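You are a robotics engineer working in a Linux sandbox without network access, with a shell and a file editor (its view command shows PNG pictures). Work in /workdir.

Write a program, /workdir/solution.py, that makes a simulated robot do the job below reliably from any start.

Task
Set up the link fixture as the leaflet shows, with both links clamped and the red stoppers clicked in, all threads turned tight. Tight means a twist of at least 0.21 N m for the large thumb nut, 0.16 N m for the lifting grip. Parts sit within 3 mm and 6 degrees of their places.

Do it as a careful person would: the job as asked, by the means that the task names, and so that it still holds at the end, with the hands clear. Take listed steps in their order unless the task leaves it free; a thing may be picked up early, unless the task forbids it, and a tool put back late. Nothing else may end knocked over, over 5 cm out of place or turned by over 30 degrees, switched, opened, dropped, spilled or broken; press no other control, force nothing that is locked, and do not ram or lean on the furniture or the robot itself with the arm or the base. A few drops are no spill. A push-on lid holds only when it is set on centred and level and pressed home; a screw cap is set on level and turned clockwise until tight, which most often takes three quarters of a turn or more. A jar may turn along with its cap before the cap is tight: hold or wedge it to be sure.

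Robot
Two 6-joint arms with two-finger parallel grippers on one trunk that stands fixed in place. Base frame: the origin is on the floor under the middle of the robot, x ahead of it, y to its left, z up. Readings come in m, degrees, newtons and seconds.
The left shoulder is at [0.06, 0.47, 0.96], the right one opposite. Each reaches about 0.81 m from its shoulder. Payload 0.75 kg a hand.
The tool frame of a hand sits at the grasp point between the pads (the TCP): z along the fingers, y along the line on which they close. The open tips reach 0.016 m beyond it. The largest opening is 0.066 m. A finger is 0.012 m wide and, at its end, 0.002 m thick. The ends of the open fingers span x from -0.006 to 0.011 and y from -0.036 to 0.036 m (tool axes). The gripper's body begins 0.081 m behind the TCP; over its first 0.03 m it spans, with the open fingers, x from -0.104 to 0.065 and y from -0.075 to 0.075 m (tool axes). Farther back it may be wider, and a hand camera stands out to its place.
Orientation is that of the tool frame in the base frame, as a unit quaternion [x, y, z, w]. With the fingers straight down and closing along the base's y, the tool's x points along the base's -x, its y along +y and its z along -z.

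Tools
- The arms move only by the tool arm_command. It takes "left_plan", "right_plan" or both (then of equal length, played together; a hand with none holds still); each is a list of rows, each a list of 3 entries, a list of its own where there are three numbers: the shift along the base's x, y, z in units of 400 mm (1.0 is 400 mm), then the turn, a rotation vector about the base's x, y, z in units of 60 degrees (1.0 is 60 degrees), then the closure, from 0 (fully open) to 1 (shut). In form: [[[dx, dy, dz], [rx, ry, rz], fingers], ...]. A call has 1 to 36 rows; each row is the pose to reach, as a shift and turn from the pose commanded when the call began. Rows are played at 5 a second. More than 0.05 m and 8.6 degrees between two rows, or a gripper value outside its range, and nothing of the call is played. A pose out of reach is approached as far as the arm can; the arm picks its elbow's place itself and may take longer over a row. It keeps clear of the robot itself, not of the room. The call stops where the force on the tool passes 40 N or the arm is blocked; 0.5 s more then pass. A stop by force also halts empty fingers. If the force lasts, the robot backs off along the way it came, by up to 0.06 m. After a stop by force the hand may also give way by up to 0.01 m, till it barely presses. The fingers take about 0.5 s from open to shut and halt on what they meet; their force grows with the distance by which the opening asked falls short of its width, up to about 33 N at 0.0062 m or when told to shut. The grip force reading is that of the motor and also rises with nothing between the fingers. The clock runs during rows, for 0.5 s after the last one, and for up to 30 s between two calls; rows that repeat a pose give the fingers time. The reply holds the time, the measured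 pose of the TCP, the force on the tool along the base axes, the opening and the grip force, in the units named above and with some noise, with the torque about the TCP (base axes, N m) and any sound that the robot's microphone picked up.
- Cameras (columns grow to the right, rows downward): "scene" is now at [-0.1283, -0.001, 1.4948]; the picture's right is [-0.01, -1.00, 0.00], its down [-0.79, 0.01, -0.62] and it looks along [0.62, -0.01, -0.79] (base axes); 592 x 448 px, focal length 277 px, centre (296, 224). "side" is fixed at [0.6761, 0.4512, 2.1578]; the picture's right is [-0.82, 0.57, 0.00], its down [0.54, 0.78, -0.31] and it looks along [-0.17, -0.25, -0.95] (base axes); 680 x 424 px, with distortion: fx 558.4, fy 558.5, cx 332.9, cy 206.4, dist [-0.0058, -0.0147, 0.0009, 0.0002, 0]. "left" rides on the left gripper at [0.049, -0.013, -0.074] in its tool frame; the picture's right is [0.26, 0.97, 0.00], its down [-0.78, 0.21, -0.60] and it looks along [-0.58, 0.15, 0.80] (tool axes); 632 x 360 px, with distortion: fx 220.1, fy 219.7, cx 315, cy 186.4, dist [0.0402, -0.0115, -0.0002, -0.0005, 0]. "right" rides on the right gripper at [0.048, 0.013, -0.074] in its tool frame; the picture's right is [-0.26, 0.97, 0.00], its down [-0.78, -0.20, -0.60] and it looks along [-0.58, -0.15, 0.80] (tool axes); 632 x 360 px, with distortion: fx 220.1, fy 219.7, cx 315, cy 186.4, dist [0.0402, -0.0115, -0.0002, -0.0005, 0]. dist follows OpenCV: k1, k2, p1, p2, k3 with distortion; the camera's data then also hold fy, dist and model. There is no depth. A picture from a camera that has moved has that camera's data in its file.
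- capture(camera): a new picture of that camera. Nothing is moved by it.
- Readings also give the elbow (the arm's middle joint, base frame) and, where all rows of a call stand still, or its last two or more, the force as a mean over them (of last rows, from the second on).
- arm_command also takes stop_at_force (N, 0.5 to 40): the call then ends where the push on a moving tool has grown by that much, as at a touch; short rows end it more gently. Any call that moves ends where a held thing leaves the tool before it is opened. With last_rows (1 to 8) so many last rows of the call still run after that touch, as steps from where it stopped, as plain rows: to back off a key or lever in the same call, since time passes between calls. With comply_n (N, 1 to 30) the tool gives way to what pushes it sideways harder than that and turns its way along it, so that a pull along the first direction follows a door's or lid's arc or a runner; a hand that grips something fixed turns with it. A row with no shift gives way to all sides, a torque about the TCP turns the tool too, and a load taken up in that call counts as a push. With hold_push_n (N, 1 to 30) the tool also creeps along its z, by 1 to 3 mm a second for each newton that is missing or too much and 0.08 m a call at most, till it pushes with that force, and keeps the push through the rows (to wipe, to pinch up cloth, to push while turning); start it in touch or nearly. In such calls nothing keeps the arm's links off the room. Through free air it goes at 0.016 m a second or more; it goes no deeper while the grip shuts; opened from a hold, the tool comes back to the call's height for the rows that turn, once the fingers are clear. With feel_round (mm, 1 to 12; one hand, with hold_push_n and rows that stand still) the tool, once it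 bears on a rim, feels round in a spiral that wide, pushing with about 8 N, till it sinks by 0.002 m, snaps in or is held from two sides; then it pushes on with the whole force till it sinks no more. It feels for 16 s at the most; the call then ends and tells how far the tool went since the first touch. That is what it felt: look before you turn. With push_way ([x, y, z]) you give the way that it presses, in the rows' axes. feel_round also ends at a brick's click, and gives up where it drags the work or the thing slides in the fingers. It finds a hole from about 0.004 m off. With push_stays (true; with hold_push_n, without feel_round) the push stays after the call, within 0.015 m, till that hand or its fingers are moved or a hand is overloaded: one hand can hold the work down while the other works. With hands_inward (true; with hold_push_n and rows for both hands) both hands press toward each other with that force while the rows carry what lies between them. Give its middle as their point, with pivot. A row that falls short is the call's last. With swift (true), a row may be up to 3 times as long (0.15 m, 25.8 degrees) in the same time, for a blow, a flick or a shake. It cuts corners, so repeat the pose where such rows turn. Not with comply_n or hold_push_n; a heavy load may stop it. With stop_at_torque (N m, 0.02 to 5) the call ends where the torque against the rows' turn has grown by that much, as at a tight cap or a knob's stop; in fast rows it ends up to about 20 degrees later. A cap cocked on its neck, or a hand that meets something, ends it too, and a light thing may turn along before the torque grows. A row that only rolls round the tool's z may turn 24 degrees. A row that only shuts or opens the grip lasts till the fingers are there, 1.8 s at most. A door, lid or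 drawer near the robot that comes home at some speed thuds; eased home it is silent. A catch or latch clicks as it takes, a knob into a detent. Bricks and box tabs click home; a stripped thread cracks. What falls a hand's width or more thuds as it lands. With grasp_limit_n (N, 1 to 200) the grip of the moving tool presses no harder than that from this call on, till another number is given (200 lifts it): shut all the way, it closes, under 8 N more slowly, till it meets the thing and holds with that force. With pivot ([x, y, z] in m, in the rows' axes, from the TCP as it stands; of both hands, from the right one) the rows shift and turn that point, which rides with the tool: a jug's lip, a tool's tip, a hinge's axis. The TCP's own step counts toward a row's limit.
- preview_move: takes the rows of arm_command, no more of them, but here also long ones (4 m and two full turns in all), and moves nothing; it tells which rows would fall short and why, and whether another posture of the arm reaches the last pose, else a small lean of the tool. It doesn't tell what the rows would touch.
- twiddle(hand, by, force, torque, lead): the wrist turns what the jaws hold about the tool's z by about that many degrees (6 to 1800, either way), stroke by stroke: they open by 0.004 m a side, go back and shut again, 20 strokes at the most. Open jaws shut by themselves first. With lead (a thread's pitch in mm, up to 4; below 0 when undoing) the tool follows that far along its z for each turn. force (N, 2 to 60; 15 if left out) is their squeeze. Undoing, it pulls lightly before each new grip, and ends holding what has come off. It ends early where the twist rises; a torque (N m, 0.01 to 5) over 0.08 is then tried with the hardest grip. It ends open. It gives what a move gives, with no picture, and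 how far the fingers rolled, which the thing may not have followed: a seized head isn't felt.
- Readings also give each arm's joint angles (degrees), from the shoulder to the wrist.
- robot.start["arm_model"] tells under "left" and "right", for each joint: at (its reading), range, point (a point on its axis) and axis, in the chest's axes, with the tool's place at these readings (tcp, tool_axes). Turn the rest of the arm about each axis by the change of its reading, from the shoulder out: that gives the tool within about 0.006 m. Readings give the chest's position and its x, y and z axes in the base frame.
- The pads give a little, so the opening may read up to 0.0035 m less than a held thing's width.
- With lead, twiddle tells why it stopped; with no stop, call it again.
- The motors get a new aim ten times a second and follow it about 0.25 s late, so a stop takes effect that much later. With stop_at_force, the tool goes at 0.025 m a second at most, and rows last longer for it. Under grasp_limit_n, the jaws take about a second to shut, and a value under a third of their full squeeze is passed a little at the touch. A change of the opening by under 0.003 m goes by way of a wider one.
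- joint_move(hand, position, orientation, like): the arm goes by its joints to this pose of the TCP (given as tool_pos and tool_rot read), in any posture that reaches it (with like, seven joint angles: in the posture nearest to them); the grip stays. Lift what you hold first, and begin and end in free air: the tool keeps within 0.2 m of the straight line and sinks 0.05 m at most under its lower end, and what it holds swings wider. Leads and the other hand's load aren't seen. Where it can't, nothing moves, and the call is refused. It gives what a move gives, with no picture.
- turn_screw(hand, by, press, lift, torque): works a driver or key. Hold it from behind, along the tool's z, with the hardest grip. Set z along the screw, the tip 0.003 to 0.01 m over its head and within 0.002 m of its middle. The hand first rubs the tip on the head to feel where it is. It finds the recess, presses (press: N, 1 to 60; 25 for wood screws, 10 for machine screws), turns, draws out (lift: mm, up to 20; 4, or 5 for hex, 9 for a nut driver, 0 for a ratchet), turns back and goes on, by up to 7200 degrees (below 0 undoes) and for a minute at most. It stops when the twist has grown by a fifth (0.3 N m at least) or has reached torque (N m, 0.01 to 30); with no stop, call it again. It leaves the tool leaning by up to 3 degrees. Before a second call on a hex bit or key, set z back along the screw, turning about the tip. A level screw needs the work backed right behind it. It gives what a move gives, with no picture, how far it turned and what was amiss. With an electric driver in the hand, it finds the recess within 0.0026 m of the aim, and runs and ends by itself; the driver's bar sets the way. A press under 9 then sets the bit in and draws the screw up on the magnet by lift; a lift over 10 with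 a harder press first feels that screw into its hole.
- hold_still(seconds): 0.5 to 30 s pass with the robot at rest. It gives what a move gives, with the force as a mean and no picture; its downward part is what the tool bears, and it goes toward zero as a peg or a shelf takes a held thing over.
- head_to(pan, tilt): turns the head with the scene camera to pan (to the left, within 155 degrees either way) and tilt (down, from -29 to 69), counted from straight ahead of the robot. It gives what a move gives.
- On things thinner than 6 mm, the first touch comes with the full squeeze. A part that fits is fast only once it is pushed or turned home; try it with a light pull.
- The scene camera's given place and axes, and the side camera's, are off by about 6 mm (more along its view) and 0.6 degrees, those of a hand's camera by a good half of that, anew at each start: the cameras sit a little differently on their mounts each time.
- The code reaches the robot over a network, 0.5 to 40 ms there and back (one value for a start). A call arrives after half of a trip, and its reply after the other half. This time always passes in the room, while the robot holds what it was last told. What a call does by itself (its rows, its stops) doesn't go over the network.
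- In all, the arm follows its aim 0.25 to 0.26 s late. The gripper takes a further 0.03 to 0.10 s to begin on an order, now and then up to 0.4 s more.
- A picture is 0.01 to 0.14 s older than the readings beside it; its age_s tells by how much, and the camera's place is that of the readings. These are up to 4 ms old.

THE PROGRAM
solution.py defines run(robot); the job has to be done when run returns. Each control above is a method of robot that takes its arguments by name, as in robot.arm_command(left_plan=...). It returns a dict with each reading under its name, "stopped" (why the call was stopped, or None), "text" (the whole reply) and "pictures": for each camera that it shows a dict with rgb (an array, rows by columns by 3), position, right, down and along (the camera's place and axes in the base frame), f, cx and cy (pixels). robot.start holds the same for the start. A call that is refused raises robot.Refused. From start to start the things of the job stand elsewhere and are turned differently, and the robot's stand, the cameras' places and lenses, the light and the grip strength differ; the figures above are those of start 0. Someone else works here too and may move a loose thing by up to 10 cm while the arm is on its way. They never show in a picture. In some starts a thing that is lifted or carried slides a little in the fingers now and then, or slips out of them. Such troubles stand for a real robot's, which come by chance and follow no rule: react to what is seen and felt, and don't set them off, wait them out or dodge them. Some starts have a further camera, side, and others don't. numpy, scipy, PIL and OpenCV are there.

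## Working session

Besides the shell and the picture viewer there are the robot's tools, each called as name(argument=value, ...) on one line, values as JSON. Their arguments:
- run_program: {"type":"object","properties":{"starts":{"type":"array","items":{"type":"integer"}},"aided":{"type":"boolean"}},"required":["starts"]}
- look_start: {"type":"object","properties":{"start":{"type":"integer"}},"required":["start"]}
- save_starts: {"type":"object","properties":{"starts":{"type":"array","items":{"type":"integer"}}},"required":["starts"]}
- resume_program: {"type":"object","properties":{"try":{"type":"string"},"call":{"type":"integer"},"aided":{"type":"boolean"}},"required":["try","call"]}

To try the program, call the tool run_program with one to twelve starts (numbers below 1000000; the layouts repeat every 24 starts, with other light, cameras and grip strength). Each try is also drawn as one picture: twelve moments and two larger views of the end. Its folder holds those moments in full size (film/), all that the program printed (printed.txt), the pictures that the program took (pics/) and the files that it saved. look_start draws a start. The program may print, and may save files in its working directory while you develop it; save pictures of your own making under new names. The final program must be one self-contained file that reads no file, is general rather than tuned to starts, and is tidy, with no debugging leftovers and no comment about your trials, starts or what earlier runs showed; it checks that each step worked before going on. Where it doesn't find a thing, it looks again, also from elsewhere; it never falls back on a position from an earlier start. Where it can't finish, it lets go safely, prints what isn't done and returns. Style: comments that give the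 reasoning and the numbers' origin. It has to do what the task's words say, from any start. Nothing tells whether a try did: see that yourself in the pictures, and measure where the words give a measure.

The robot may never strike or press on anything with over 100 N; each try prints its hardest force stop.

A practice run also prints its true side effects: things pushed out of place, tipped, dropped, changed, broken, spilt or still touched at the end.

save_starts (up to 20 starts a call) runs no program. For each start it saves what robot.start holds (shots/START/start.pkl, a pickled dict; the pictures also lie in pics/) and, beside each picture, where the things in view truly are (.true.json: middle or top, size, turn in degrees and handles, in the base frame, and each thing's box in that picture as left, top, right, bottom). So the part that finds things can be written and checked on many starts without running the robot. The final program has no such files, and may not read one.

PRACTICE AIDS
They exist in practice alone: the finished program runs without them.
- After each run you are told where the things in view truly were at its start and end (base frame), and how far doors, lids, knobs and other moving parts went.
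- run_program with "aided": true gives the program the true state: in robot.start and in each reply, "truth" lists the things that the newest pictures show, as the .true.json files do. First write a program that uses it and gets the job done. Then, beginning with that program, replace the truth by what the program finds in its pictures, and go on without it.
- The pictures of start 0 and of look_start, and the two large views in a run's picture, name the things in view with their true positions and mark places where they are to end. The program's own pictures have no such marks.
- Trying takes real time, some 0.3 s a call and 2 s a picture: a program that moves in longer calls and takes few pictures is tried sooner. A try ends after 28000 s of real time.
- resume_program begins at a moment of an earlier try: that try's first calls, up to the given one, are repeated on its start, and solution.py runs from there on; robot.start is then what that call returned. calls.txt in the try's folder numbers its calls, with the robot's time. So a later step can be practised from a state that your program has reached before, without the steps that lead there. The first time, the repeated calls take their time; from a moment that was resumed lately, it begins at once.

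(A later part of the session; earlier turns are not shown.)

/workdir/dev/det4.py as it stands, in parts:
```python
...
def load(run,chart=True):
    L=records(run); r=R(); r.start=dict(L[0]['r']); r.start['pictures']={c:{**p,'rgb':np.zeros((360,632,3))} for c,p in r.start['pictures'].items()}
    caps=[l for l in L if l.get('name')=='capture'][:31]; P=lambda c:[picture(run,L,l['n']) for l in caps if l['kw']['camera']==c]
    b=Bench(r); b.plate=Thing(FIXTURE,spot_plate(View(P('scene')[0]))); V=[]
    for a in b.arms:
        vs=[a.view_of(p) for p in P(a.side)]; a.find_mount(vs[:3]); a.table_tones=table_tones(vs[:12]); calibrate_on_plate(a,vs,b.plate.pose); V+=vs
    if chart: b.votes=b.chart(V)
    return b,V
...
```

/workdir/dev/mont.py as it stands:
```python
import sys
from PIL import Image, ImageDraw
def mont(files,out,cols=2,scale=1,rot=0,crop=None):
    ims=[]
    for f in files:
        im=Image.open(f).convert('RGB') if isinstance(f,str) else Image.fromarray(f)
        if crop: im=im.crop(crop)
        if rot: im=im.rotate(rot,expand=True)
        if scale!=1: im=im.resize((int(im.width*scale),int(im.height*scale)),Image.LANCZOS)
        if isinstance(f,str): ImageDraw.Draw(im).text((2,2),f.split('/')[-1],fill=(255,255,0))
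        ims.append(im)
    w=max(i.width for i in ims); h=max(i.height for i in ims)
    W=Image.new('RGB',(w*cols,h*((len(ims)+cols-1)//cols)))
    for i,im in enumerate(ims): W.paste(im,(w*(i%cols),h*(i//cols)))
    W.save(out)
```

```bash
cd /workdir && cat src/l_mount.py src/m_job.py dev/harness.py dev/exp12.py dev/exp14.py; cat dev/brief.py dev/sn.py dev/det3.py dev/det4.py dev/alldet.sh
```

```text
# ----------------------------------------------------------------------------
# Fitting a held part to its seat, clicking it in, and turning it tight.
# ----------------------------------------------------------------------------

PITCH = 1.25  # of the M8 studs, in mm a turn
TIGHT = {NUT: 0.21, GRIP: 0.16}  # N m, from the task


def insert(hold, seat, place):
    """Lower the part into its hole or onto its pegs; a miss is lifted and aimed anew."""
    bench, arm = hold.bench, hold.arm
    mouth = raised(place, seat.entry)
    # 18 mm leave room for a part that has slid down in the fingers on the way.
    arm.travel(*arm.way_down(hold.tool_for(bench.plate.pose @ mouth), 18))
    for attempt in range(7):
        view = arm.look()
        hold.check(view)
        plate = bench.plate_in(view)
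        # If two true aims missed, the next ones ring the place.
        astray = turn(z=144 * attempt)[:3, 0] * 1.3 * (attempt > 1)
        aim = shift(*astray) @ plate @ mouth
        arm.descend(hold.tool_for(aim, 6))
        arm.descend(hold.tool_for(aim, -6.5), stride=3)
        say("probe", hold.height_over(aim))  #DBG
        if hold.height_over(aim) < -2.5:
            bottom = seat.let_go - 4
            if bottom < seat.entry - 10:
                arm.descend(raised(hold.tool_for(plate @ place), bottom), free=False)
                say("lowered", hold.height_over(plate @ place))  #DBG
            if hold.height_over(plate @ place) < seat.let_go + 3:
                return
        elif hold.slid or attempt:
            hold.check_resting(arm.look(), aim)
        way = arm.way_down(hold.tool_for(aim), 14)
        arm.follow(line(arm.pose, raised(arm.pose, (way[0] - arm.pose)[2, 3]), 8) + way)
    raise Trouble(f"the {seat.name} wouldn't go in")


def height_seen(bench, arm, thing):
    """How high the camera sees a part over its seat."""
    view = arm.look()
    place = inverse(bench.plate.pose) @ thing.pose
    place[2, 3] = thing.seat.pose[2, 3]
    home = bench.plate_in(view) @ place
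    fit = max((Fit(thing.shape, [view], raised(home, height), home, (0.4, 0.4, 2, 1, 1, 1),
                   bench.blockers(thing)) for height in (0, 2.5, 5, 8)), key=lambda fit: fit.match)
    snap("seated", view, [(thing, fit.pose)], fit.match, step_of(inverse(home) @ fit.pose))  #DBG
    if fit.match < 0.3:
        raise Trouble(f"the {thing.seat.name} isn't to be seen in its place")
    return (fit.pose - home)[2, 3]


def click_in(arm, thing):
    """Press on the stopper's cap with the shut fingertips till it is heard to snap."""
    top = apply(thing.pose, UP * thing.shape.corners[:, 2].max())
    tool = shift(*top - apply(arm.pose, FINGER_TIP[0])) @ arm.pose
    for push in (6, 12, 18):
        if "snap" not in arm.heard:
            arm.set_gap(0)
            arm.follow(arm.way_down(tool, 7))
            arm.descend(raised(tool, -1.5))
            arm.follow([arm.pose], push=push, sinking=True)
            say("pressed", (arm.pose - tool)[:3, 3], arm.force)  #DBG
            arm.move(raised(tool, HOVER))
    if "snap" not in arm.heard:
        raise Trouble(f"the {thing.seat.name} didn't click in")
    arm.set_gap(WIDEST / 2)


def sweep(grasp, place, obstacles):
    """The tool's poses, 8 degrees apart, along the longest clockwise turn with this grasp."""
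    yaws = bearing(place - grasp.arm.base[:3, 3]) + np.arange(104, -105, -8)
    tools = shift(*place) @ hinge(2, yaws) @ grasp.tool
    free = [np.isfinite(cost) and clearance(tool, grasp.width + OPEN_BY[0], obstacles) > 3
            for tool, cost in zip(tools, strain(grasp.arm, tools))]
    return tools[largest_patch([free])[0]]


def screw_down(bench, arm, thing):
    """Turn a threaded part stroke by stroke, swinging the leaning hand round its stud."""
    kind, home = thing.kind, (bench.plate.pose @ thing.seat.pose)[:3, 3]
    grasps = [Grasp(arm, kind, kind.grips[0], lean) for lean in range(0, 51, 5)]
    ways = [sweep(grasp, home, bench.others(thing)) for grasp in grasps]
    way, grasp = max(zip(ways, grasps), key=lambda pair: len(pair[0]) - pair[1].lean / 5)
    gap = grasp.width + OPEN_BY[0]
    height = height_seen(bench, arm, thing)
    say("sweep", grasp.lean, len(way))  #DBG
    arm.travel(*arm.way_down(raised(way[0], height), 6), gap=gap)
    while height > -2 * PITCH:
        arm.descend(raised(way[0], max(height, 0)))
        arm.set_gap(0)
        if abs(arm.gap - grasp.width) > 4:
            raise Trouble(f"the fingers didn't close on the {thing.seat.name}")
        try:
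            arm.follow(raised(way[1:], max(height, 0)), push=1, stop_at_torque=0.12)
        except Trouble:
            break
        say("stroke", height, apply(arm.pose, PAD) - apply(way[0], PAD), arm.force, arm.reading[arm.side + "_torque"][2])  #DBG
        height -= PITCH * 8 * (len(way) - 1) / 360
        arm.relax()
        arm.set_gap(gap)
        arm.follow([*raised(way[-2::-2], max(height, 0) + 12),
                    arm.over(raised(way[0], max(height, 0)), 6)], swift=True)
    say("snug", height, arm.reading[arm.side + "_torque"][2], arm.gap)  #DBG
    arm.set_gap(gap)
    arm.move(raised(arm.pose, HOVER))
    arm.sync()
    height = height_seen(bench, arm, thing)
    k = max(0, len(way) // 2 - 2)
    arm.travel(*arm.way_down(raised(way[k], height), 6), gap=gap)
    arm.descend(raised(way[k], height))
    arm.set_gap(0)
    start, base = arm.pose, arm.command - arm.joints
    for angle in range(3, 31, 3):
        arm.play([base + arm.joints_to(about(home, turn(z=-angle)) @ start)] * 3)
        say("tight", angle, rotation_vector(arm.pose @ inverse(start))[2], arm.reading[arm.side + "_torque"][2], apply(arm.pose, PAD) - apply(start, PAD), arm.gap, arm.reading[arm.side + "_grip_force"])  #DBG
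    arm.set_gap(gap)
    arm.move(raised(arm.pose, HOVER))


def mount(hold, seat, pose):
    bench, arm, thing = hold.bench, hold.arm, hold.thing
    place = raised(inverse(bench.plate.pose) @ pose, -seat.let_go)
    arm.heard = ""
    insert(hold, seat, place)
    hold.release()
    thing.pose, thing.seat = bench.plate.pose @ place, seat
    arm.move(raised(arm.pose, HOVER))
    if thing.kind is STOPPER:
        height_seen(bench, arm, thing)
        click_in(arm, thing)
    if thing.kind in TIGHT:
        screw_down(bench, arm, thing)
    if height_seen(bench, arm, thing) > 2.5:
        raise Trouble(f"the {seat.name} sits too high")


# ----------------------------------------------------------------------------
# The job.
# ----------------------------------------------------------------------------

def free_hand(bench):
    """After a trouble: put back what is still held, open the fingers and lift the hand."""
    arm, hold = bench.working, bench.hold
    if hold and arm.gap > 2:
        hold.set_down(hold.origin)
    elif arm.closure == 1 and arm.gap > 2:
        arm.set_gap(arm.gap + OPEN_BY[1])
    arm.load, bench.hold = np.zeros((0, 3)), None
    arm.travel(arm.aloft(raised(arm.pose, 10)))
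    arm.sync()


def fill(bench, seat):
    """Get a part into this seat, one grasp at a time; each is planned from what is then known."""
    for _ in range(12):
        if not any(thing.kind is seat.kind for thing in bench.loose):
            bench.search()
        plans = [(*bench.plan(thing, seat), thing) for thing in bench.loose if thing.kind is seat.kind]
        if not plans:
            raise Trouble(f"no {seat.kind.name} was found")
        cost, chain, thing = min(plans, key=lambda plan: plan[0])
        if not chain:
            raise Trouble(f"no grasp reaches the {seat.kind.name}")
        say("==", seat.name, cost, [(h.grasp.arm.side, h.grasp.lean) for h in chain[::2]], thing.middle); checkpoint(bench)  #DBG
        try:
            hold = pick_up(bench, thing, chain[0])
            if len(chain) == 2:
                return mount(hold, seat, chain[1].pose)
            hold.set_down(chain[1].pose)
        except Trouble as trouble:
            say("TROUBLE", str(trouble)[:75])  #DBG
            dropped = bench.hold and bench.working.gap < 2
            place = bench.working.pose[:2, 3]
            free_hand(bench)
            bench.things.remove(thing)
            bench.inspect(place if dropped else thing.middle[:2])
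    raise Trouble(f"twelve grasps didn't get the {seat.name} in")


# ---- development harness
import os, pickle, io, time, base64, traceback
_N=[0]; _T=[0.0]; _OUT={}
def _f(name,mode):
    if name not in _OUT: _OUT[name]=open(name,mode)
    return _OUT[name]
def _fmt(a):
    if isinstance(a,(float,np.floating)): return '%.2f'%a
    if isinstance(a,np.ndarray) or (isinstance(a,(list,tuple)) and a and isinstance(a[0],float)): return '['+' '.join('%.1f'%v if abs(v)>=0.95 else ('%.2f'%v).replace('0.','.') for v in np.ravel(a))+']'
    return str(a)
def say(*a):
    f=_f('say.txt','w'); f.write('%d %.0fs '%(_N[0],_T[0])+' '.join(map(_fmt,a))+'\n'); f.flush()
def _rec(d):
    f=_f('log.pkl','wb'); pickle.dump(d,f); f.flush()
def snap(tag,view,items,*a):
    say(tag,*a)
    _rec(dict(snap=tag,n=_N[0],side=view.arm.side,pose=view.pose,tool=view.tool,gap=view.arm.gap,items=[(t.kind.name,p) for t,p in items]))
def _named():
    return {**{'k'+k.name:k for k in PARTS+[FIXTURE,RACK,STAND]},**{'h'+k.name:k.shape for k in PARTS+[FIXTURE,RACK,STAND]},**{'s'+s.name:s for s in SEATS}}
def checkpoint(bench):
    ids={id(v):k for k,v in _named().items()}; ids[id(bench.robot)]='robot'
    with open('ck_%d.pkl'%_N[0],'wb') as f:
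        p=pickle.Pickler(f); p.persistent_id=lambda o:ids.get(id(o)); p.dump(bench)
def restore(data,robot):
    u=pickle.Unpickler(io.BytesIO(data))
    class U(pickle.Unpickler):
        def persistent_load(s,k): return robot if k=='robot' else _named()[k]
        def find_class(s,m,n): return globals()[n] if m=='soldev' else super().find_class(m,n)
    return U(io.BytesIO(data)).load()
import sys,types
_m=sys.modules['soldev']=types.ModuleType('soldev')
for _c in (Bench,Arm,Thing,Kind,Shape,Hold,Grasp): _c.__module__='soldev'; setattr(_m,_c.__name__,_c)
class Spy:
    def __init__(s,robot): s._r=robot; s.start=robot.start; s.Refused=robot.Refused; _rec(dict(n=0,name='start',r=s._lean(robot.start)))
    def _lean(s,r): return {**r,'pictures':{c:{k:v for k,v in p.items() if k!='rgb'} for c,p in (r.get('pictures') or {}).items()}}
    def __getattr__(s,name):
        def call(**kw):
            try: r=getattr(s._r,name)(**kw)
            except s.Refused as e: say('REFUSED',name,e); raise
            _N[0]+=1; _T[0]=r.get('time_s',_T[0]); _rec(dict(n=_N[0],name=name,kw=kw,r=s._lean(r)))
            extra=[l for l in r['text'].split('\n') if l and not l.startswith(('left','right','time_s','chest','head'))]
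            if name!='capture' and (extra or r.get('stopped')): say('TEXT',r.get('stopped'),extra)
            return r
        return call
def begin(robot):
    robot=Spy(robot); say(os.getcwd())
    if RESUME:
        _N[0]=RESUME[0]; return restore(base64.b64decode(RESUME[1]),robot)
    bench=Bench(robot); bench.hold=None; bench.survey()
    say('survey',len(bench.loose),[len(a.sightings) for a in bench.arms],bench.plate.pose[:3,3]); checkpoint(bench)
    return bench
def run(robot):
    t0=time.time(); bench=begin(robot)
    try:
        for seat in SEATS:
            if not any(t.seat is seat for t in bench.things):
                try: fill(bench,seat)
                except Trouble as e:
                    say('GAVEUP',e)
                    if bench.hold or seat.kind in (PIN,POST,LINK,STRAP,WASHER): break
    except Exception: say('CRASH',traceback.format_exc()[-600:])
    checkpoint(bench); say('end wall',time.time()-t0)
def run(robot):
    bench=begin(robot); L,R=bench.arms; arm=R
    for a in bench.arms: a.take(bench.robot.start)
    seat=[s for s in SEATS if s.kind is NUT][0]
    nut=min([t for t in bench.loose if t.kind is NUT],key=lambda t:bench.plan(t,seat)[0])
    nut.pose,nut.seat=bench.plate.pose@seat.pose,seat; bench.working=arm; gap=44; arm.closure=1-gap/WIDEST
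    bench.robot.head_to(pan=150,tilt=0); bench.robot.capture(camera='scene');
    arm.sync(); arm.move(raised(arm.pose,HOVER))
    view=arm.look(); home=(bench.plate_in(view)@seat.pose)[:3,3]
    def truth():
        T=arm.reading.get('truth'); T=T if isinstance(T,list) else T.get('things',T)
        return min([t for t in T if 'nut' in t['name']],key=lambda t:abs([v for k,v in t.items() if k.startswith(('middle','centre','center','pos'))][0][1]*1000-home[1]),default=None)
    arm.set_gap(gap); say([t['name'][-4:] for t in arm.reading['truth']]); say(truth())
    def trial(name,lean,z,yaws,limit,sign=1):
        g=Grasp(arm,NUT,shift(z=z),lean); h=bearing(home-arm.base[:3,3]); tools=[shift(*home)@turn(z=h+y)@g.tool for y in yaws]
        arm.follow([raised(arm.pose,10),arm.over(tools[0],12),arm.over(tools[0],6),arm.over(tools[0],2),tools[0]]); arm.set_gap(0); y0=truth()['yaw']; m0=arm.reading['right_torque'][2]; p0=apply(arm.pose,PAD)-home; b0=bearing(arm.pose[:3,1]); st=0
        try: arm.follow(tools[1:],stop_at_torque=limit)
        except Trouble: st=1
        say(name,'stop',st,'hand',wrap(bearing(arm.pose[:3,1])-b0),'nut',y0,truth()['yaw'],'M',m0,arm.reading['right_torque'][2],p0,apply(arm.pose,PAD)-home)
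        if not st: arm.relax()
        arm.set_gap(gap)
        if st: arm.move(raised(arm.pose,20)); arm.sync()
    arm.look()
    try:
        for k in range(3):
            for i in range(3): trial('A',30,11,list(range(48,-49,-8)),0.23)
            if k<2: trial('undo',30,11,list(range(-48,49,8)),5); trial('undo',30,11,list(range(-32,1+24*k,8)),5)
    except Exception: say('CRASH',traceback.format_exc()[-600:])
import sys,re
# brief.py run [all] : one line per grasp; only troubled ones unless 'all'
for run in [a for a in sys.argv[1:] if a!='all']:
    print('#',run); blocks=[[]]
    for l in open(f'/workdir/runs/{run}/say.txt'):
        if ' == ' in l: blocks.append([])
        blocks[-1].append(l.rstrip())
    for b in blocks:
        out=[]; bad=False
        for l in b:
            w=l.split(' ',3)
            if len(w)<3 or not w[0].isdigit(): out.append(l[:150]); continue
            tag=w[2]; rest=w[3] if len(w)>3 else ''
            if tag=='==': out.append(w[0]+' '+re.sub(r" mm on the plate|at x |[(),']",'',rest))
            elif tag in('probe','lowered'): out.append(tag[0]+rest[:-1]); bad|=tag=='probe' and float(rest)>-2.5
            elif tag in('TROUBLE','GAVEUP','CRASH','SLID','REFUSED','gone','inspect','found','NOTE'): out.append(f'|{w[0]} {tag} {rest[:90]}'); bad=True
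            elif tag=='TEXT':
                m=re.search(r"heard[^']*",rest)
                if m: out.append('|'+w[0]+' '+m.group(0)[:30])
        if out and (bad or 'all' in sys.argv): print(' '.join(out))
from lib import *
from PIL import Image
def records(run):
    f=open(f'/workdir/runs/{run}/log.pkl','rb'); out=[]
    while True:
        try: out.append(pickle.load(f))
        except Exception: return out
KINDS={k.name:k for k in PARTS+[FIXTURE,RACK,STAND]}
def picfile(run,L,n):
    caps=[l for l in L if l.get('name')=='capture']; k=sum(l['n']<=n for l in caps)-1
    fs=sorted(glob.glob(f'/workdir/runs/{run}/pics/*.png'),key=lambda f:int(f.split('/')[-1].split('_')[0]))
    return caps[k],fs[len(fs)-len(caps)+k]
def picture(run,L,n):
    c,f=picfile(run,L,n)
    return {**c['r']['pictures'][c['kw']['camera']],'rgb':np.array(Image.open(f).convert('RGB'))}
def view_at(run,L,s):
    v=View(picture(run,L,s['n'])); v.pose=s['pose']; v.tool=s['tool']; v.blockers=[(finger_bulk(s['gap']),s['tool'])]; return v
if __name__=='__main__':
    # sn.py half scale run:n,n,n ...   (n- for no overlay)
    half,scale=int(sys.argv[1]),float(sys.argv[2]); ims=[]
    for a in sys.argv[3:]:
        run,ns=a.split(':'); L=records(run)
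        for n in ns.split(','):
            bare=n.endswith('-'); n=int(n.rstrip('-'))
            s=[l for l in L if 'snap' in l and l['n']<=n][-1]; v=view_at(run,L,s); items=[(KINDS[k].shape,p) for k,p in s['items']]
            c=v.project(apply(items[-1][1],items[-1][0].middle))
            im=overlay(v,[] if bare else items,scale,np.r_[c-half,c+half] if half else None); cv2.putText(im,f"{run[4:]} {s['n']}",(2,12),0,.45,(255,255,0)); ims.append(im)
    mont(ims,'/workdir/pics/a.png',cols=max(1,min(len(ims),int(1300//ims[0].shape[1]))))
from lib import *
class R: pass
def load(s):
    run=f'/workdir/runs/008_start{s}'; r=R(); r.start=pickle.load(open(run+'/start.pkl','rb')); L=pickle.load(open(run+'/log.pkl','rb'))
    P=lambda c:[l['r']['pictures'][c] for l in L if l.get('cap')==c]
    b=Bench(r); b.plate=Thing(FIXTURE,spot_plate(View(P('scene')[0]))); V=[]
    for a in b.arms:
        vs=[a.view_of(p) for p in P(a.side)]; a.find_mount(vs[:3]); a.table_tones=table_tones(vs); calibrate_on_plate(a,vs,b.plate.pose); V+=vs
    b.chart(V); return b,V
if __name__=='__main__':
  for s in map(int,sys.argv[1:]):
    t=time.time(); b,V=load(s); print(s,len(b.loose),round(time.time()-t,1),' | '.join('%s %d %d t%d %.2f/%.2f'%(th.kind.name[-6:],*th.middle[:2],angle_between(th.pose[:3,2],UP),*th.merit) for th in b.things if hasattr(th,'merit') and (th.merit[0]<1.1 or th.merit[0]-th.merit[1]<0.1 or not upright(th.pose))))
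    for seat in SEATS:
        t=time.time(); c=[(b.plan(th,seat),th) for th in b.loose if th.kind is seat.kind]
        if not c: continue
        (cost,ch),th=min(c,key=lambda e:e[0][0]); th.seat=seat; th.pose=b.plate.pose@seat.pose
        print('%s %.1f %s (%.0fs);'%(seat.kind.name[-5:],cost,ch and ' '.join('%s%d'%(h.grasp.arm.side[0],h.grasp.lean) for h in ch[::2]),time.time()-t),end=' ',flush=True)
    print()
from sn import *
class R: pass
def load(run,chart=True):
    L=records(run); r=R(); r.start=dict(L[0]['r']); r.start['pictures']={c:{**p,'rgb':np.zeros((360,632,3))} for c,p in r.start['pictures'].items()}
    caps=[l for l in L if l.get('name')=='capture'][:31]; P=lambda c:[picture(run,L,l['n']) for l in caps if l['kw']['camera']==c]
    b=Bench(r); b.plate=Thing(FIXTURE,spot_plate(View(P('scene')[0]))); V=[]
    for a in b.arms:
        vs=[a.view_of(p) for p in P(a.side)]; a.find_mount(vs[:3]); a.table_tones=table_tones(vs[:12]); calibrate_on_plate(a,vs,b.plate.pose); V+=vs
    if chart: b.votes=b.chart(V)
    return b,V
if __name__=='__main__':
  for run in sys.argv[1:]:
    t=time.time(); b,V=load(run); print(run,[k.name for k in b.missing],round(time.time()-t,1),' | '.join('%s %d %d t%d %.2f/%.2f'%(th.kind.name[-6:],*th.middle[:2],angle_between(th.pose[:3,2],UP),*th.merit) for th in b.things if hasattr(th,'merit') and (th.merit[0]<1.0 or th.merit[0]-th.merit[1]<0.1 or not upright(th.pose))))
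    if b.missing: b.inspect=lambda p:print('  inspect',p,end=''); t=time.time(); b.inspect_strangers(b.votes); print(' %.1f'%(time.time()-t))
export OMP_NUM_THREADS=1 OPENBLAS_NUM_THREADS=1
(python det5.py 12 14 20 3 6 8 > /tmp/o1 2>&1; python det4.py 009_start0 009_start14 >> /tmp/o1 2>&1) &  python det4.py  009_start3 011_start1 011_start14 011_start2 011_start4 011_start5 011_start7 > /tmp/o2 2>&1; wait; cat /tmp/o1 /tmp/o2
```

```bash
cd /workdir && ls pics | head -50; cat dev/lib.py; cat dev/probes.py; cat dev/det5.py; python - <<'E'
import json
d=json.load(open('/workdir/shots/0/pics/000_scene.true.json')) if __import__('os').path.exists('/workdir/shots/0/pics/000_scene.true.json') else None
print(str(d)[:1500])
E
ls shots/0 shots/0/pics
```

```text
a.png
b.png
leaflet.png
side0.png
side1.png
side2.png
side3.png
import glob,pickle,json,sys,time
for _f in sorted(glob.glob('/workdir/src/[a-y]_*.py')): exec(compile(open(_f).read(),_f,'exec'),globals())
np.set_printoptions(precision=2,suppress=True,linewidth=200)
def overlay(view,items,scale=2,crop=None,rot=True,blockers=()):
    im=view.rgb.clip(0,255).astype(np.uint8)
    im=(255*(im/255.)**0.7).astype(np.uint8)
    im=cv2.resize(im,None,fx=scale,fy=scale,interpolation=cv2.INTER_CUBIC)
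    cols=[(255,0,255),(0,255,255),(255,0,0),(0,255,0),(255,255,0)]
    for i,(s,T) in enumerate(items):
        t=Trace(view,s,T,blockers)
        for p in t.pixels: cv2.circle(im,tuple(np.round(((p+0.5)*scale-0.5)*16).astype(int)),10,cols[i%5],-1,cv2.LINE_AA,4)
    if crop is not None:
        x0,y0,x1,y1=(np.array(crop).astype(int)*scale).astype(int); M=np.float32([[1,0,-x0],[0,1,-y0]]); im=cv2.warpAffine(im,M,(int(x1-x0),int(y1-y0)))
    return np.ascontiguousarray(im[::-1,::-1]) if rot else im
from mont import mont
say=snap=lambda *a:None
import sys,re,numpy as np
rows=[]
for run in sys.argv[1:]:
    L=[l.rstrip().split(' ',3) for l in open(f'/workdir/runs/{run}/say.txt') if l[0].isdigit()]
    nums=lambda s:[float(x) for x in re.findall(r'-?\d*\.\d+',s)]
    for i,w in enumerate(L):
        if w[2]=='==': name=w[3].split(' at ')[0][-5:]; side=re.findall(r"\('(\w)\w+', (-?\d+)",w[3])[-1]; k=0
        if w[2]=='probe':
            k+=1; a,b=nums(L[i-2][3]),nums(L[i-1][3]); h=float(w[3])
            if len(a)<7 or len(b)<7: continue
            rows.append((run[9:],int(w[0]),name,''.join(side),k,h,a,b))
for r in rows:
    if r[4]==1: print('%s %d %s %s h%.1f | %4.1f %4.1f %4.1f | t %4.1f %4.1f %4.1f | %4.1f %4.1f'%(*r[:4],r[5],*r[6][:3],*r[7][3:6],*r[7][:2]),'' if r[5]<-2.5 else 'MISS')
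from det3 import *
for s in map(int,sys.argv[1:]):
    t=time.time(); b,V=load(s); print(s,[k.name for k in b.missing],round(time.time()-t,1),' | '.join('%s %d %d t%d %.2f/%.2f'%(th.kind.name[-6:],*th.middle[:2],angle_between(th.pose[:3,2],UP),*th.merit) for th in b.things if hasattr(th,'merit') and (th.merit[0]<1.0 or th.merit[0]-th.merit[1]<0.1 or not upright(th.pose))),flush=True)
{'time_s': 0.0, 'things': [{'name': 'locating pin', 'centre': [0.348, 0.277, 0.758], 'size': [0.018, 0.018, 0.037], 'yaw': -37.0, 'tilt': 0, 'foot_top_z': [0.74, 0.777], 'box': [207, 246, 213, 254]}, {'name': 'locating pin', 'centre': [0.63, 0.438, 0.758], 'size': [0.018, 0.018, 0.037], 'yaw': -116.0, 'tilt': 0, 'foot_top_z': [0.74, 0.777], 'box': [178, 184, 184, 192]}, {'name': 'locating pin', 'centre': [0.441, 0.415, 0.758], 'size': [0.018, 0.018, 0.037], 'yaw': 56.0, 'tilt': 0, 'foot_top_z': [0.74, 0.777], 'box': [171, 224, 178, 232]}, {'name': 'locating pin', 'centre': [0.437, 0.166, 0.758], 'size': [0.018, 0.018, 0.037], 'yaw': 56.0, 'tilt': 0, 'foot_top_z': [0.74, 0.777], 'box': [245, 224, 251, 232]}, {'name': 'heel post', 'centre': [0.464, 0.362, 0.766], 'size': [0.02, 0.02, 0.051], 'yaw': 22.0, 'tilt': 0, 'foot_top_z': [0.74, 0.791], 'box': [187, 215, 195, 226]}, {'name': 'heel post', 'centre': [0.388, 0.092, 0.766], 'size': [0.02, 0.02, 0.051], 'yaw': 90.0, 'tilt': 0, 'foot_top_z': [0.74, 0.791], 'box': [265, 232, 272, 243]}, {'name': 'datum ball pin', 'centre': [0.352, 0.038, 0.765], 'size': [0.018, 0.018, 0.051], 'yaw': -39.0, 'tilt': 0, 'foot_top_z': [0.74, 0.791], 'box': [283, 241, 288, 252]}, {'name': 'setting block', 'centre': [0.442, -0.359, 0.752], 'size': [0.04, 0.025, 0.025], 'yaw': 158.0, 'tilt': 0, 'foot_top_z': [0.74, 0.765], 'box': [398, 217, 409, 232]}, {'name': 'milled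 link', 'centre': [0.532, 0.508, 0.748], 'size': [0.08, 0.036, 0.016], 'yaw': -14.0,
shots/0:
pics
start.pkl

shots/0/pics:
000_left.json
000_left.png
000_left.true.json
000_right.json
000_right.png
000_right.true.json
000_scene.json
000_scene.png
000_scene.true.json
000_side.json
000_side.png
000_side.true.json
```

View /workdir/start0/pics/000_side.png

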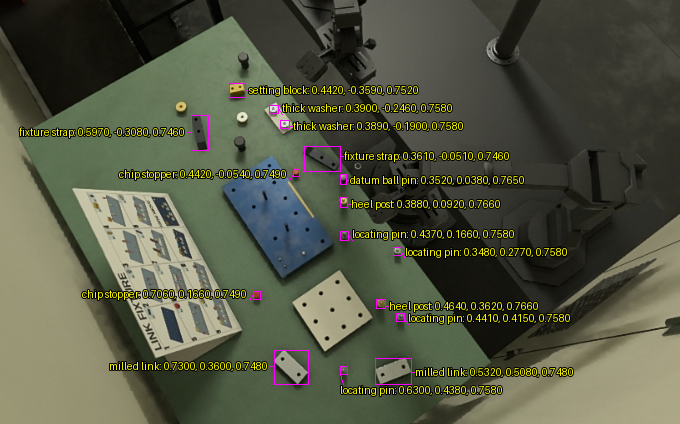

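View /workdir/pics/leaflet.png

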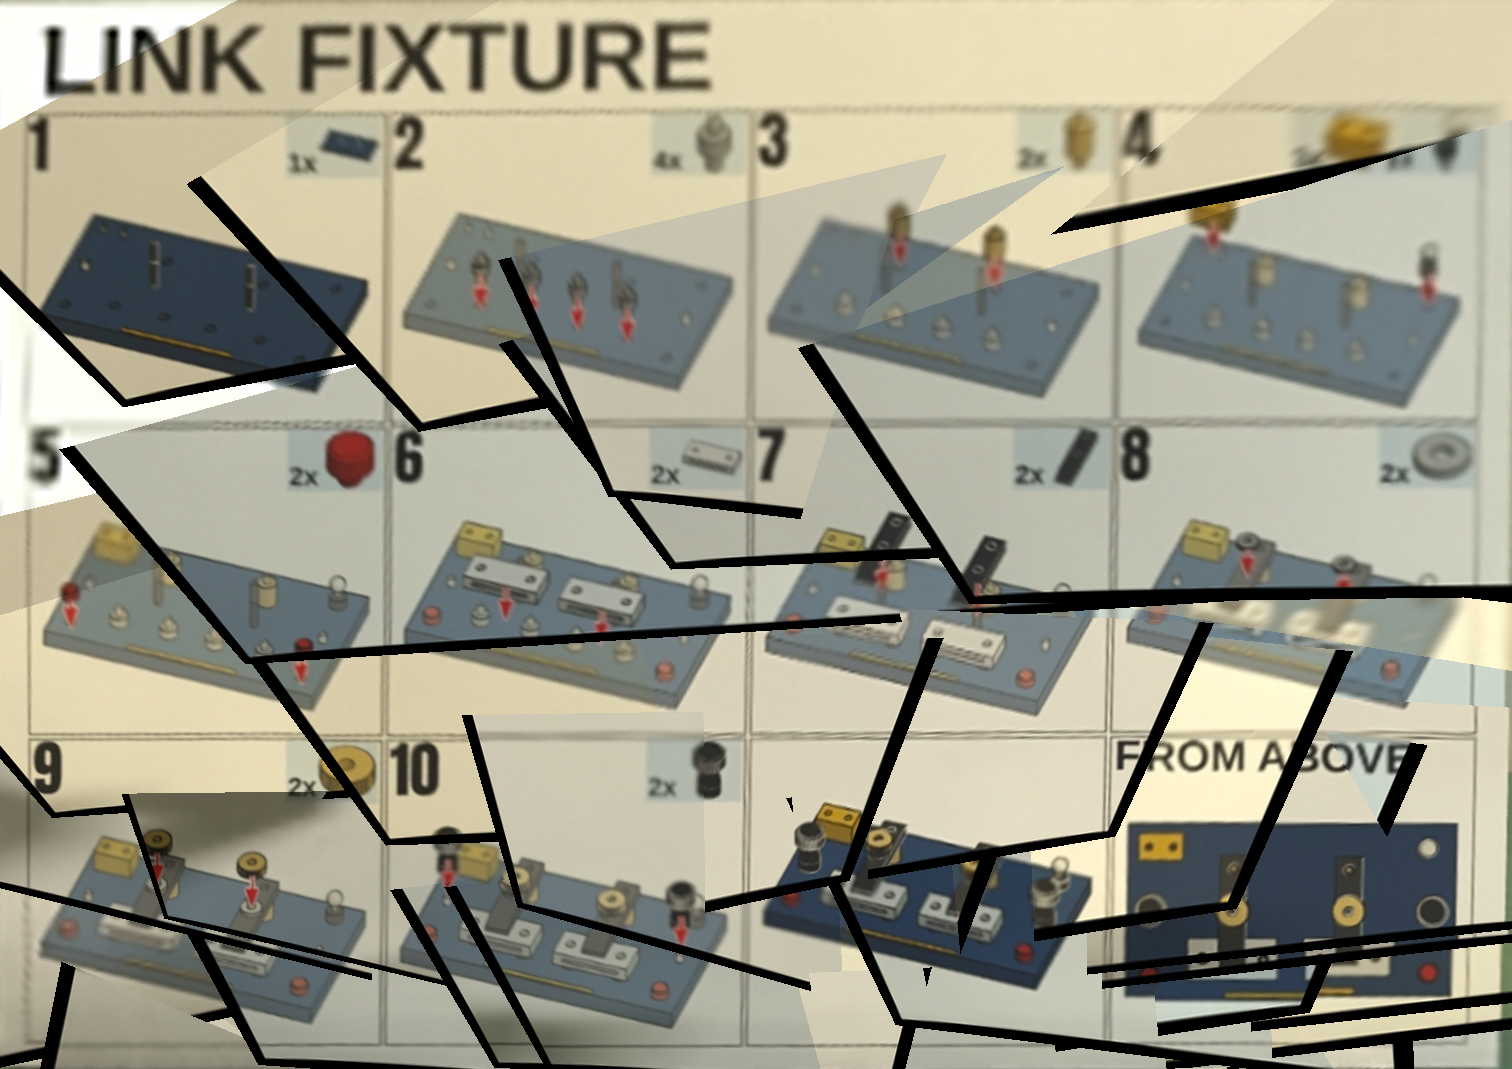

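```bash
cd /workdir && python dev/brief.py 012_start0 012_start3 012_start5 012_start6 012_start14 012_start20 | cut -c1-260
```

```text
# 012_start0
69 locating pin -43 y -25 2.73 [left 25] [630.6 426.6 758.7] p-0.4 p-3.8 l-0.1
142 heel post 38 y -52 4.01 [right 35] [388.6 81.1 765.5] p-0.1 p-1.4 p-3.6 l0.6
263 red stopper -58 y 127 4.82 [left 40] [706.3 154.4 749.1] |274 SLID 0.47 0.67 p-0.5 p0.8 p0.1 p0.6 p-0.0 p0.5 p0.6 |308 TROUBLE the red stopper at x -58, y 127 mm on the plate wouldn't go in |324 inspect [712.7 152.6] ['red stopper'] |324 found red stopper 
363 link -43 y -52 3.43 [right 20] [407.0 4.2 746.4] p-4.0 l0.2 |381 GAVEUP no grasp reaches the link
# 012_start3
69 locating pin -43 y -25 2.54 [left 15] [389.1 209.3 757.9] p-1.8 p-4.2 l-0.6
108 locating pin -43 y -79 3.06 [left 25] [429.3 226.8 758.1] p-1.6 p-2.4 |127 SLID 0.51 0.66 p-4.4 l-0.3
168 heel post 38 y 52 4.46 [left 40] [755.8 328.2 765.6] p0.0 p0.1 p-5.3 l0.9
211 datum ball pin 58 y -122 3.89 [right 35] [422.0 153.8 766.0] p-1.5 p-1.4 p-2.6 l3.1 p-4.7 l3.6 p-0.0 p-1.4 p0.2 |255 TROUBLE the datum ball pin at x 58, y -122 mm on the plate wouldn't go in |272 inspect [421.7 152.2] ['datum ball pin'] |272 found datum ba
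389 strap 0 y -52 4.41 [left 35] [390.9 4.6 746.1] p-0.4 p-7.6 l-0.2
428 strap 0 y 52 2.91 [left 15] [388.4 5.6 747.0] |439 SLID 0.48 0.73 p-1.7 p-5.3 l-0.4
451 washer 0 y -52 3.54 [left 35] [397.4 -125.9 758.2] p-2.1 p-2.2 |470 SLID 0.33 0.80 p-2.5 l17.7 p-2.4 |480 SLID 0.28 0.69 p-1.8 p-2.0 p-0.6 |494 TROUBLE the washer at x 0, y -52 mm on the plate wouldn't go in |511 inspect [396.7 -130.9] ['washer']
511 washer 0 y -52 4.17 [right 30] [394.1 -181.8 758.3] p-1.5 p-2.0 p-7.5 l7.8 |596 inspect [643.0 193.0] ['washer'] |602 inspect [862.0 241.0] ['washer'] |608 inspect [706.0 193.0] ['washer'] |614 inspect [322.0 406.0] ['washer'] |620 inspect [322.0 425.5] ['
627 washer 0 y 52 5.52 [left 35] [402.7 -123.8 750.6] |632 TROUBLE the washer isn't where it should be |641 inspect [397.4 -122.6] ['washer'] |700 inspect [644.5 193.0] ['washer'] |706 inspect [862.0 241.0] ['washer'] |712 inspect [706.0 193.0] ['washer'] |718
# 012_start5
69 locating pin -43 y -25 2.74 [left 20] [438.2 67.6 759.5] p-0.5 p-4.6 l-0.3
108 locating pin -43 y -79 3.35 [left 30] [639.0 185.5 757.7] |117 TROUBLE stopped in row 8 (left hand): the held thing left the tool; the commanded p |125 inspect [622.1 138.9] ['locating pin'] |125 found locating pin [722.0 229.3 749.2] 89.83 [1.4 1.2]
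125 locating pin -43 y -79 3.86 [left 30] [427.5 200.0 758.3] p-4.8 l-0.6 |142 GAVEUP no grasp reaches the locating pin
# 012_start6
121 locating pin -43 y 79 11.84 [left 100 left 50] [565.9 209.5 749.1] |125 TROUBLE the locating pin isn't where it should be |133 inspect [565.5 209.3] ['locating pin'] |133 found locating pin [594.1 197.2 748.9] 89.96 [1.4 1.3]
133 locating pin -43 y 79 12.31 [left 110 left 50] [594.1 197.2 748.9] |150 TROUBLE the locating pin isn't where it should be |158 inspect [375.0 5.0] ['locating pin'] |158 found locating pin [378.7 -.23 748.4] 90.13 [1.3 1.2]
158 locating pin -43 y 79 8.29 [left 50] [378.7 -.23 748.4] p-1.0 p-6.3 l1.9
180 heel post 38 y -52 3.99 [right 35] [362.6 94.1 764.9] p-1.0 p-1.0 p-7.9 l3.7 p-8.2 l4.9 p3.4 p0.0 p0.0 |224 TROUBLE the heel post at x 38, y -52 mm on the plate wouldn't go in |226 SLID 0.32 0.58 |241 inspect [362.8 95.1] ['heel post'] |241 found heel post
241 heel post 38 y -52 3.99 [right 35] [360.7 94.6 765.7] p3.2 p3.3 p1.1 |266 SLID 0.46 0.65 p3.3 p0.1 |276 SLID 0.34 0.54 p2.3 p2.4 |285 TROUBLE the heel post at x 38, y -52 mm on the plate wouldn't go in |303 inspect [361.6 92.6] ['heel post'] |303 found hee
303 heel post 38 y -52 3.99 [right 35] [361.5 91.4 765.3] p3.5 p3.5 p-9.3 l1.4 |330 TROUBLE the heel post at x 38, y -52 mm on the plate sits too high |338 inspect [598.7 -26.9] ['heel post']
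338 heel post 38 y -52 4.08 [right 35] [413.3 40.0 764.1] p29.7 p30.3 p10.4 |362 SLID 0.08 0.29 p-7.2 l-1.7 |369 TROUBLE the heel post at x 38, y -52 mm on the plate isn't to be seen in its place |377 inspect [598.7 -26.9] ['heel post', 'heel post'] |377 found
377 heel post 38 y -52 15.02 [right 130 right 50] [623.3 -15.1 773.2] |379 TROUBLE the heel post isn't where it should be |387 inspect [623.3 -15.1] ['heel post', 'heel post'] |387 found heel post [627.8 -13.2 772.5] 90.24 [1.0 1.0]
387 heel post 38 y -52 10.87 [right -45] [627.8 -13.2 772.5] |389 TROUBLE the heel post isn't where it should be |397 inspect [627.8 -13.2] ['heel post', 'heel post'] |397 found heel post [625.6 -14.2 773.6] 90.13 [1.0 1.0]
397 heel post 38 y -52 10.31 [right -45] [625.6 -14.2 773.6] |399 TROUBLE the heel post isn't where it should be |407 inspect [625.6 -14.2] ['heel post', 'heel post'] |407 found heel post [627.0 -13.6 772.8] 90.22 [1.0 1.0]
407 heel post 38 y -52 10.92 [right -45] [627.0 -13.6 772.8] |409 TROUBLE the heel post isn't where it should be |417 inspect [627.0 -13.6] ['heel post', 'heel post'] |417 found heel post [622.5 -15.7 773.2] 89.70 [1.0 1.0]
417 heel post 38 y -52 15.01 [right 130 right 50] [622.5 -15.7 773.2] |419 TROUBLE the heel post isn't where it should be |427 inspect [622.5 -15.7] ['heel post', 'heel post'] |427 found heel post [626.6 -13.7 773.1] 90.18 [1.0 1.0]
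427 heel post 38 y -52 10.71 [right -45] [626.6 -13.7 773.1] |429 TROUBLE the heel post isn't where it should be |437 inspect [626.6 -13.7] ['heel post', 'heel post'] |437 found heel post [626.1 -14.3 773.4] 90.28 [1.1 1.0]
437 heel post 38 y -52 10.83 [right -45] [626.1 -14.3 773.4] |439 TROUBLE the heel post isn't where it should be |447 inspect [626.1 -14.3] ['heel post', 'heel post'] |447 found heel post [626.4 -14.0 773.2] 90.16 [1.0 1.0]
447 heel post 38 y -52 10.27 [right -45] [626.4 -14.0 773.2] |449 TROUBLE the heel post isn't where it should be |457 inspect [626.4 -14.0] ['heel post', 'heel post'] |457 found heel post [627.1 -13.7 773.1] 90.21 [1.1 1.0] |457 GAVEUP twelve grasps didn't get
# 012_start14
69 locating pin -43 y -25 2.92 [left 20] [474.6 302.5 758.5] p-1.7 p-1.9 p-5.2 l1.9
96 locating pin -43 y 25 2.51 [left 15] [484.2 435.5 758.2] p-2.4 p-4.1 l-0.6
117 locating pin -43 y -79 4.44 [left 40] [702.3 117.6 758.2] p0.4 p-4.3 l1.3
226 datum ball pin 58 y -122 6.11 [left 30 right 25] [705.9 201.2 766.2] |236 SLID 0.16 0.71
301 red stopper -58 y 127 2.75 [left 10] [603.0 214.3 749.4] |312 SLID 0.62 0.82 p1.6 p1.2 p-2.2 p2.4 p-2.1 p-0.4 p2.5 |347 TROUBLE the red stopper at x -58, y 127 mm on the plate wouldn't go in |351 GAVEUP a pose was out of reach
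# 012_start20
154 heel post 38 y -52 3.75 [right 35] [362.1 139.5 764.5] p-0.2 p-0.3 p-8.2 l2.7
215 setting block 58 y 118 5.37 [left 40] [379.7 -162.0 752.7] |217 TROUBLE the setting block isn't where it should be |226 inspect [379.7 -162.0] ['setting block'] |226 found setting block [389.6 -160.7 752.5] 0.43 [1.5 1.4]
242 setting block 58 y 118 3.03 [left 25] [359.5 5.0 752.0] p-5.8 l0.4 |260 GAVEUP no grasp reaches the datum ball pin
260 red stopper -58 y -127 4.54 [left 40] [687.6 347.4 748.5] |264 TROUBLE the red stopper isn't where it should be |272 inspect [688.9 348.2] ['red stopper'] |272 found red stopper [692.6 263.4 748.7] 89.89 [1.5 1.2]
288 red stopper -58 y -127 2.54 [right 15] [345.4 5.1 747.2] p-4.3 |308 heard: snap |312 GAVEUP no grasp reaches the red stopper
348 strap 0 y -52 7.20 [right -20] [389.6 -246.6 744.6] p-1.6 p-7.6 l-1.1
405 washer 0 y -52 2.87 [right 25] [518.4 -250.0 760.0] p-2.4 p-2.3 p-5.2 l7.8
432 washer 0 y 52 5.24 [right 40] [522.9 -305.9 759.8] p-0.8 p-2.0 p-1.7 p-7.8 l7.9
926 lifting grip 0 y 127 2.50 [left 15] [360.2 4.5 764.2] p-2.3 p-5.4 l4.7
```

```bash
cd /workdir && grep -l "feel_round\|hold_push_n\|comply_n\|twiddle" dev/*.py runs/*/calls.txt runs/*/*.py 2>/dev/null; grep -h "feel_round\|hold_push_n\|comply_n\|twiddle" runs/*/calls.txt | cut -c1-200 | head -20; ls runs/012_start0 | head -30; head -c 600 runs/012_start0/calls.txt
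```

```text
runs/006_start0/solution.py
runs/006_start5/solution.py
calls.txt
ck_108.pkl
ck_125.pkl
ck_142.pkl
ck_169.pkl
ck_187.pkl
ck_204.pkl
ck_222.pkl
ck_240.pkl
ck_263.pkl
ck_324.pkl
ck_347.pkl
ck_363.pkl
ck_381.pkl
ck_69.pkl
ck_91.pkl
film
film.png
log.pkl
pics
printed.txt
say.txt
solution.py
1 0.8 s joint_move
2 3.7 s arm_command
3 4.5 s joint_move
4 8.6 s arm_command
5 9.7 s head_to
6 9.7 s capture
7 11.5 s arm_command
8 11.5 s capture
9 14.1 s arm_command
10 14.1 s capture
11 16.5 s arm_command
12 16.5 s capture
13 18.6 s arm_command
14 18.7 s capture
15 20.6 s arm_command
16 20.7 s capture
17 22.8 s arm_command
18 22.9 s capture
19 25.0 s arm_command
20 25.1 s capture
21 28.2 s arm_command
22 28.2 s capture
23 31.7 s arm_command
24 31.7 s capture
25 34.1 s arm_command
26 34.1 s capture
27 40.1 s arm_command
28 40.8 s arm_command
29 40.9 s capture
30 43.8 s arm_command
31 43.9 s
```

```bash
cd /workdir && sed -n '/^69 /,/^168 /p' runs/012_start3/say.txt | cut -c1-150 | head -90
```

```text
69 100s survey 20 [12, 10] [550.0 80.5 763.0]
69 100s == locating pin at x -43, y -25 mm on the plate 2.54 [('left', 15)] [389.1 209.3 757.9]
72 128s refit 0.56 0.57 [.76 -.39 -.59 -.06 -.03 -.68]
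74 130s refit 0.57 0.64 [-.24 .65 .60 -.16 .17 -1.3]
75 132s miss [-.22 .34 1.0] [-.90 .66 -.74] 2.20
76 133s closed 16.60 18.00 [.21 -.46 .60]
77 133s held 0.65 [1.4 .15 .10 -.26 -.01 .01] 16.60
80 139s held 0.62 [-.03 .05 .07 .39 -.20 .01] 16.60
80 139s plate 0.82 [-.30 .34 -1.3]
81 141s miss [-.86 -1.1 -3.4] [.44 -.57 .64] 0.80
82 143s miss [1.8 .10 4.6] [.87 .49 2.0] 1.30
82 143s probe -1.85
84 145s held 0.61 [-.05 -.03 .00 -.06 .29 .00] 16.60
84 145s plate 0.83 [-.03 .35 -.29]
85 147s miss [.50 -.17 1.0] [.61 -.09 .93] 2.00
86 148s miss [1.5 -.09 2.3] [.36 .08 .54] 2.00
86 148s probe -4.24
87 150s miss [1.2 .04 3.4] [.36 .08 .54] 6.00
87 150s lowered -0.63
91 153s plate 0.82 [-.08 .01 -.81]
91 153s seated 0.79 [-.08 .26 .48 .65 -.47 -.03]
91 153s == locating pin at x -43, y 25 mm on the plate 2.50 [('left', 15)] [386.5 110.6 758.4]
93 157s refit 0.56 0.58 [.31 -.50 -.92 -.12 -.03 -1.3]
95 159s refit 0.58 0.65 [-.15 .61 1.1 -.33 .03 -1.4]
96 161s miss [.91 .43 .66] [-.28 .49 -.20] 1.60
97 162s closed 16.50 18.00 [.32 -.75 -.16]
98 162s held 0.60 [.86 .05 -.13 -.31 -.24 -.00] 16.50
101 167s held 0.60 [.15 .05 -.12 .13 .27 .01] 16.50
101 167s plate 0.81 [-.06 .07 -.17]
102 169s miss [.48 -.86 1.3] [.47 .05 .32] 1.70
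103 171s miss [.85 .18 1.7] [.23 .91 -.22] 1.50
103 171s probe -4.84
104 172s miss [1.0 .13 3.7] [.23 .91 -.22] 7.00
104 172s lowered -0.34
108 175s plate 0.80 [-.22 -.14 -.35]
108 175s seated 0.79 [-.20 .23 .82 .30 -.64 .01]
108 175s == locating pin at x -43, y -79 mm on the plate 3.06 [('left', 25)] [429.3 226.8 758.1]
110 179s refit 0.68 0.68 [1.2 -.29 -.43 -.12 -.14 -.90]
112 182s refit 0.65 0.66 [-.41 .32 .76 -.22 .17 3.1]
113 184s miss [.07 .52 .23] [-.94 -1.0 -.19] 1.70
114 185s closed 16.10 18.00 [-.33 .07 -.16]
115 185s held 0.55 [1.4 .10 .08 -.41 .88 .01] 16.10
118 191s held 0.68 [.10 .07 -.26 .39 .35 .02] 16.10
118 191s plate 0.87 [-.20 .36 -.50]
119 193s miss [-1.3 .09 -.70] [.33 -.93 .11] 1.90
120 195s miss [1.4 .40 4.9] [1.0 -1.0 .39] 3.50
120 195s probe -1.62
122 197s held 0.64 [.11 .01 -.11 .12 -.09 .00] 16.10
122 197s plate 0.86 [-.21 .30 -.29]
123 198s miss [-.49 .25 .55] [-.13 -2.4 -.00] 0.90
124 200s miss [1.9 -.24 4.0] [.12 -2.6 -.22] 3.40
124 200s probe -2.46
125 200s held 0.45 [-2.2 -.45 2.3 .27 -.17 -.02] 16.10
127 203s SLID 0.51 0.66
127 203s held 0.66 [2.6 .52 -2.6 -.50 -.23 -.04] 16.10
127 203s plate 0.86 [-.28 .23 -.47]
128 204s miss [.45 .85 1.1] [1.0 -.77 -.17] 1.10
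129 206s miss [1.0 1.0 2.0] [.79 -1.6 -.62] 1.30
129 206s probe -4.45
130 207s miss [2.0 .33 3.6] [.79 -1.6 -.62] 2.20
130 207s lowered -0.37
134 211s plate 0.87 [-.42 .22 -.47]
134 211s seated 0.76 [-.01 .13 .30 .05 -.52 -.08]
134 211s == locating pin at x -43, y 79 mm on the plate 2.51 [('left', 15)] [441.1 300.4 757.7]
136 214s refit 0.56 0.56 [.11 -.16 -.80 -.02 -.01 2.3]
138 217s refit 0.53 0.58 [-.48 .08 1.5 -.14 -.37 -1.1]
139 219s miss [.45 .30 -.18] [-.67 .07 -.37] 1.10
140 220s closed 16.40 18.00 [.39 .20 -.55]
141 220s held 0.59 [1.0 .08 .06 -.09 .34 .01] 16.40
144 225s held 0.60 [.01 .09 .10 .51 -.25 .01] 16.40
144 225s plate 0.78 [-.13 .39 -.05]
145 227s miss [-.52 -1.1 .09] [-.11 -1.7 -.06] 0.80
146 229s miss [1.5 -.05 1.9] [.15 -.59 -.09] 1.40
146 229s probe -4.62
147 230s miss [1.3 -.14 3.6] [.15 -.59 -.09] 6.50
147 230s lowered -0.37
151 234s plate 0.80 [-.21 -.05 -.14]
151 234s seated 0.77 [.04 .20 .60 .32 -.88 -.00]
151 234s == heel post at x 38, y -52 mm on the plate 4.73 [('left', 40)] [675.7 478.2 765.4]
153 238s refit 0.68 0.68 [1.7 -.15 -.90 -.06 -.36 -3.4]
155 241s refit 0.61 0.70 [-1.2 .58 1.9 -.05 1.3 6.4]
156 244s miss [.01 1.8 -.58] [-.38 .32 -.49] 0.90
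157 245s closed 18.70 20.00 [-1.2 -1.3 -.30]
158 245s held 0.58 [.79 .19 .17 -.50 1.3 .02] 18.70
161 252s held 0.51 [.23 .11 -.13 .66 -1.4 .05] 18.70
161 252s plate 0.83 [-.38 -.01 -.83]
162 254s miss [-1.1 -2.6 -3.4] [.06 -1.1 .39] 0.60
163 255s miss [1.2 1.4 3.7] [.63 1.4 1.8] 1.00
163 255s probe -2.82
164 257s miss [.86 1.3 4.4] [.63 1.4 1.8] 4.30
```

```bash
cd /workdir && grep -n "feel_round\|hold_push_n\|comply_n\|twiddle" runs/006_start0/solution.py | cut -c1-250; grep -n -i "push\|feel" runs/006_start0/printed.txt | cut -c1-300 | head -20; ls runs/006_start0; python - <<'E'
import pickle
for s in (0,5):
    L=pickle.load(open(f'/workdir/runs/006_start{s}/log.pkl','rb'))
    for l in L:
        if 'hold_push' in str(l.get('kw',''))+str(l.get('opt',''))+str({k:v for k,v in l.items() if k!='r'}):
            print({k:(v if k!='r' else v['text'][-300:]) for k,v in l.items() if k not in ('rows',)}.__repr__()[:700])
E
```

```text
72:    A.go(hold=10,hold_push_n=5,push_way=[0,0,-1]); A.cap()
74:    A.go(hold=10,hold_push_n=15,push_way=[0,0,-1]); A.cap()
76:    A.go(hold=10,hold_push_n=15,push_way=[0,0,-1],push_stays=True); A.cap()
83:    A.go(hold=5,hold_push_n=10,push_way=[0,0,-1],feel_round=3)
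calls.txt
film
film.png
log.pkl
pics
printed.txt
say.txt
solution.py
```

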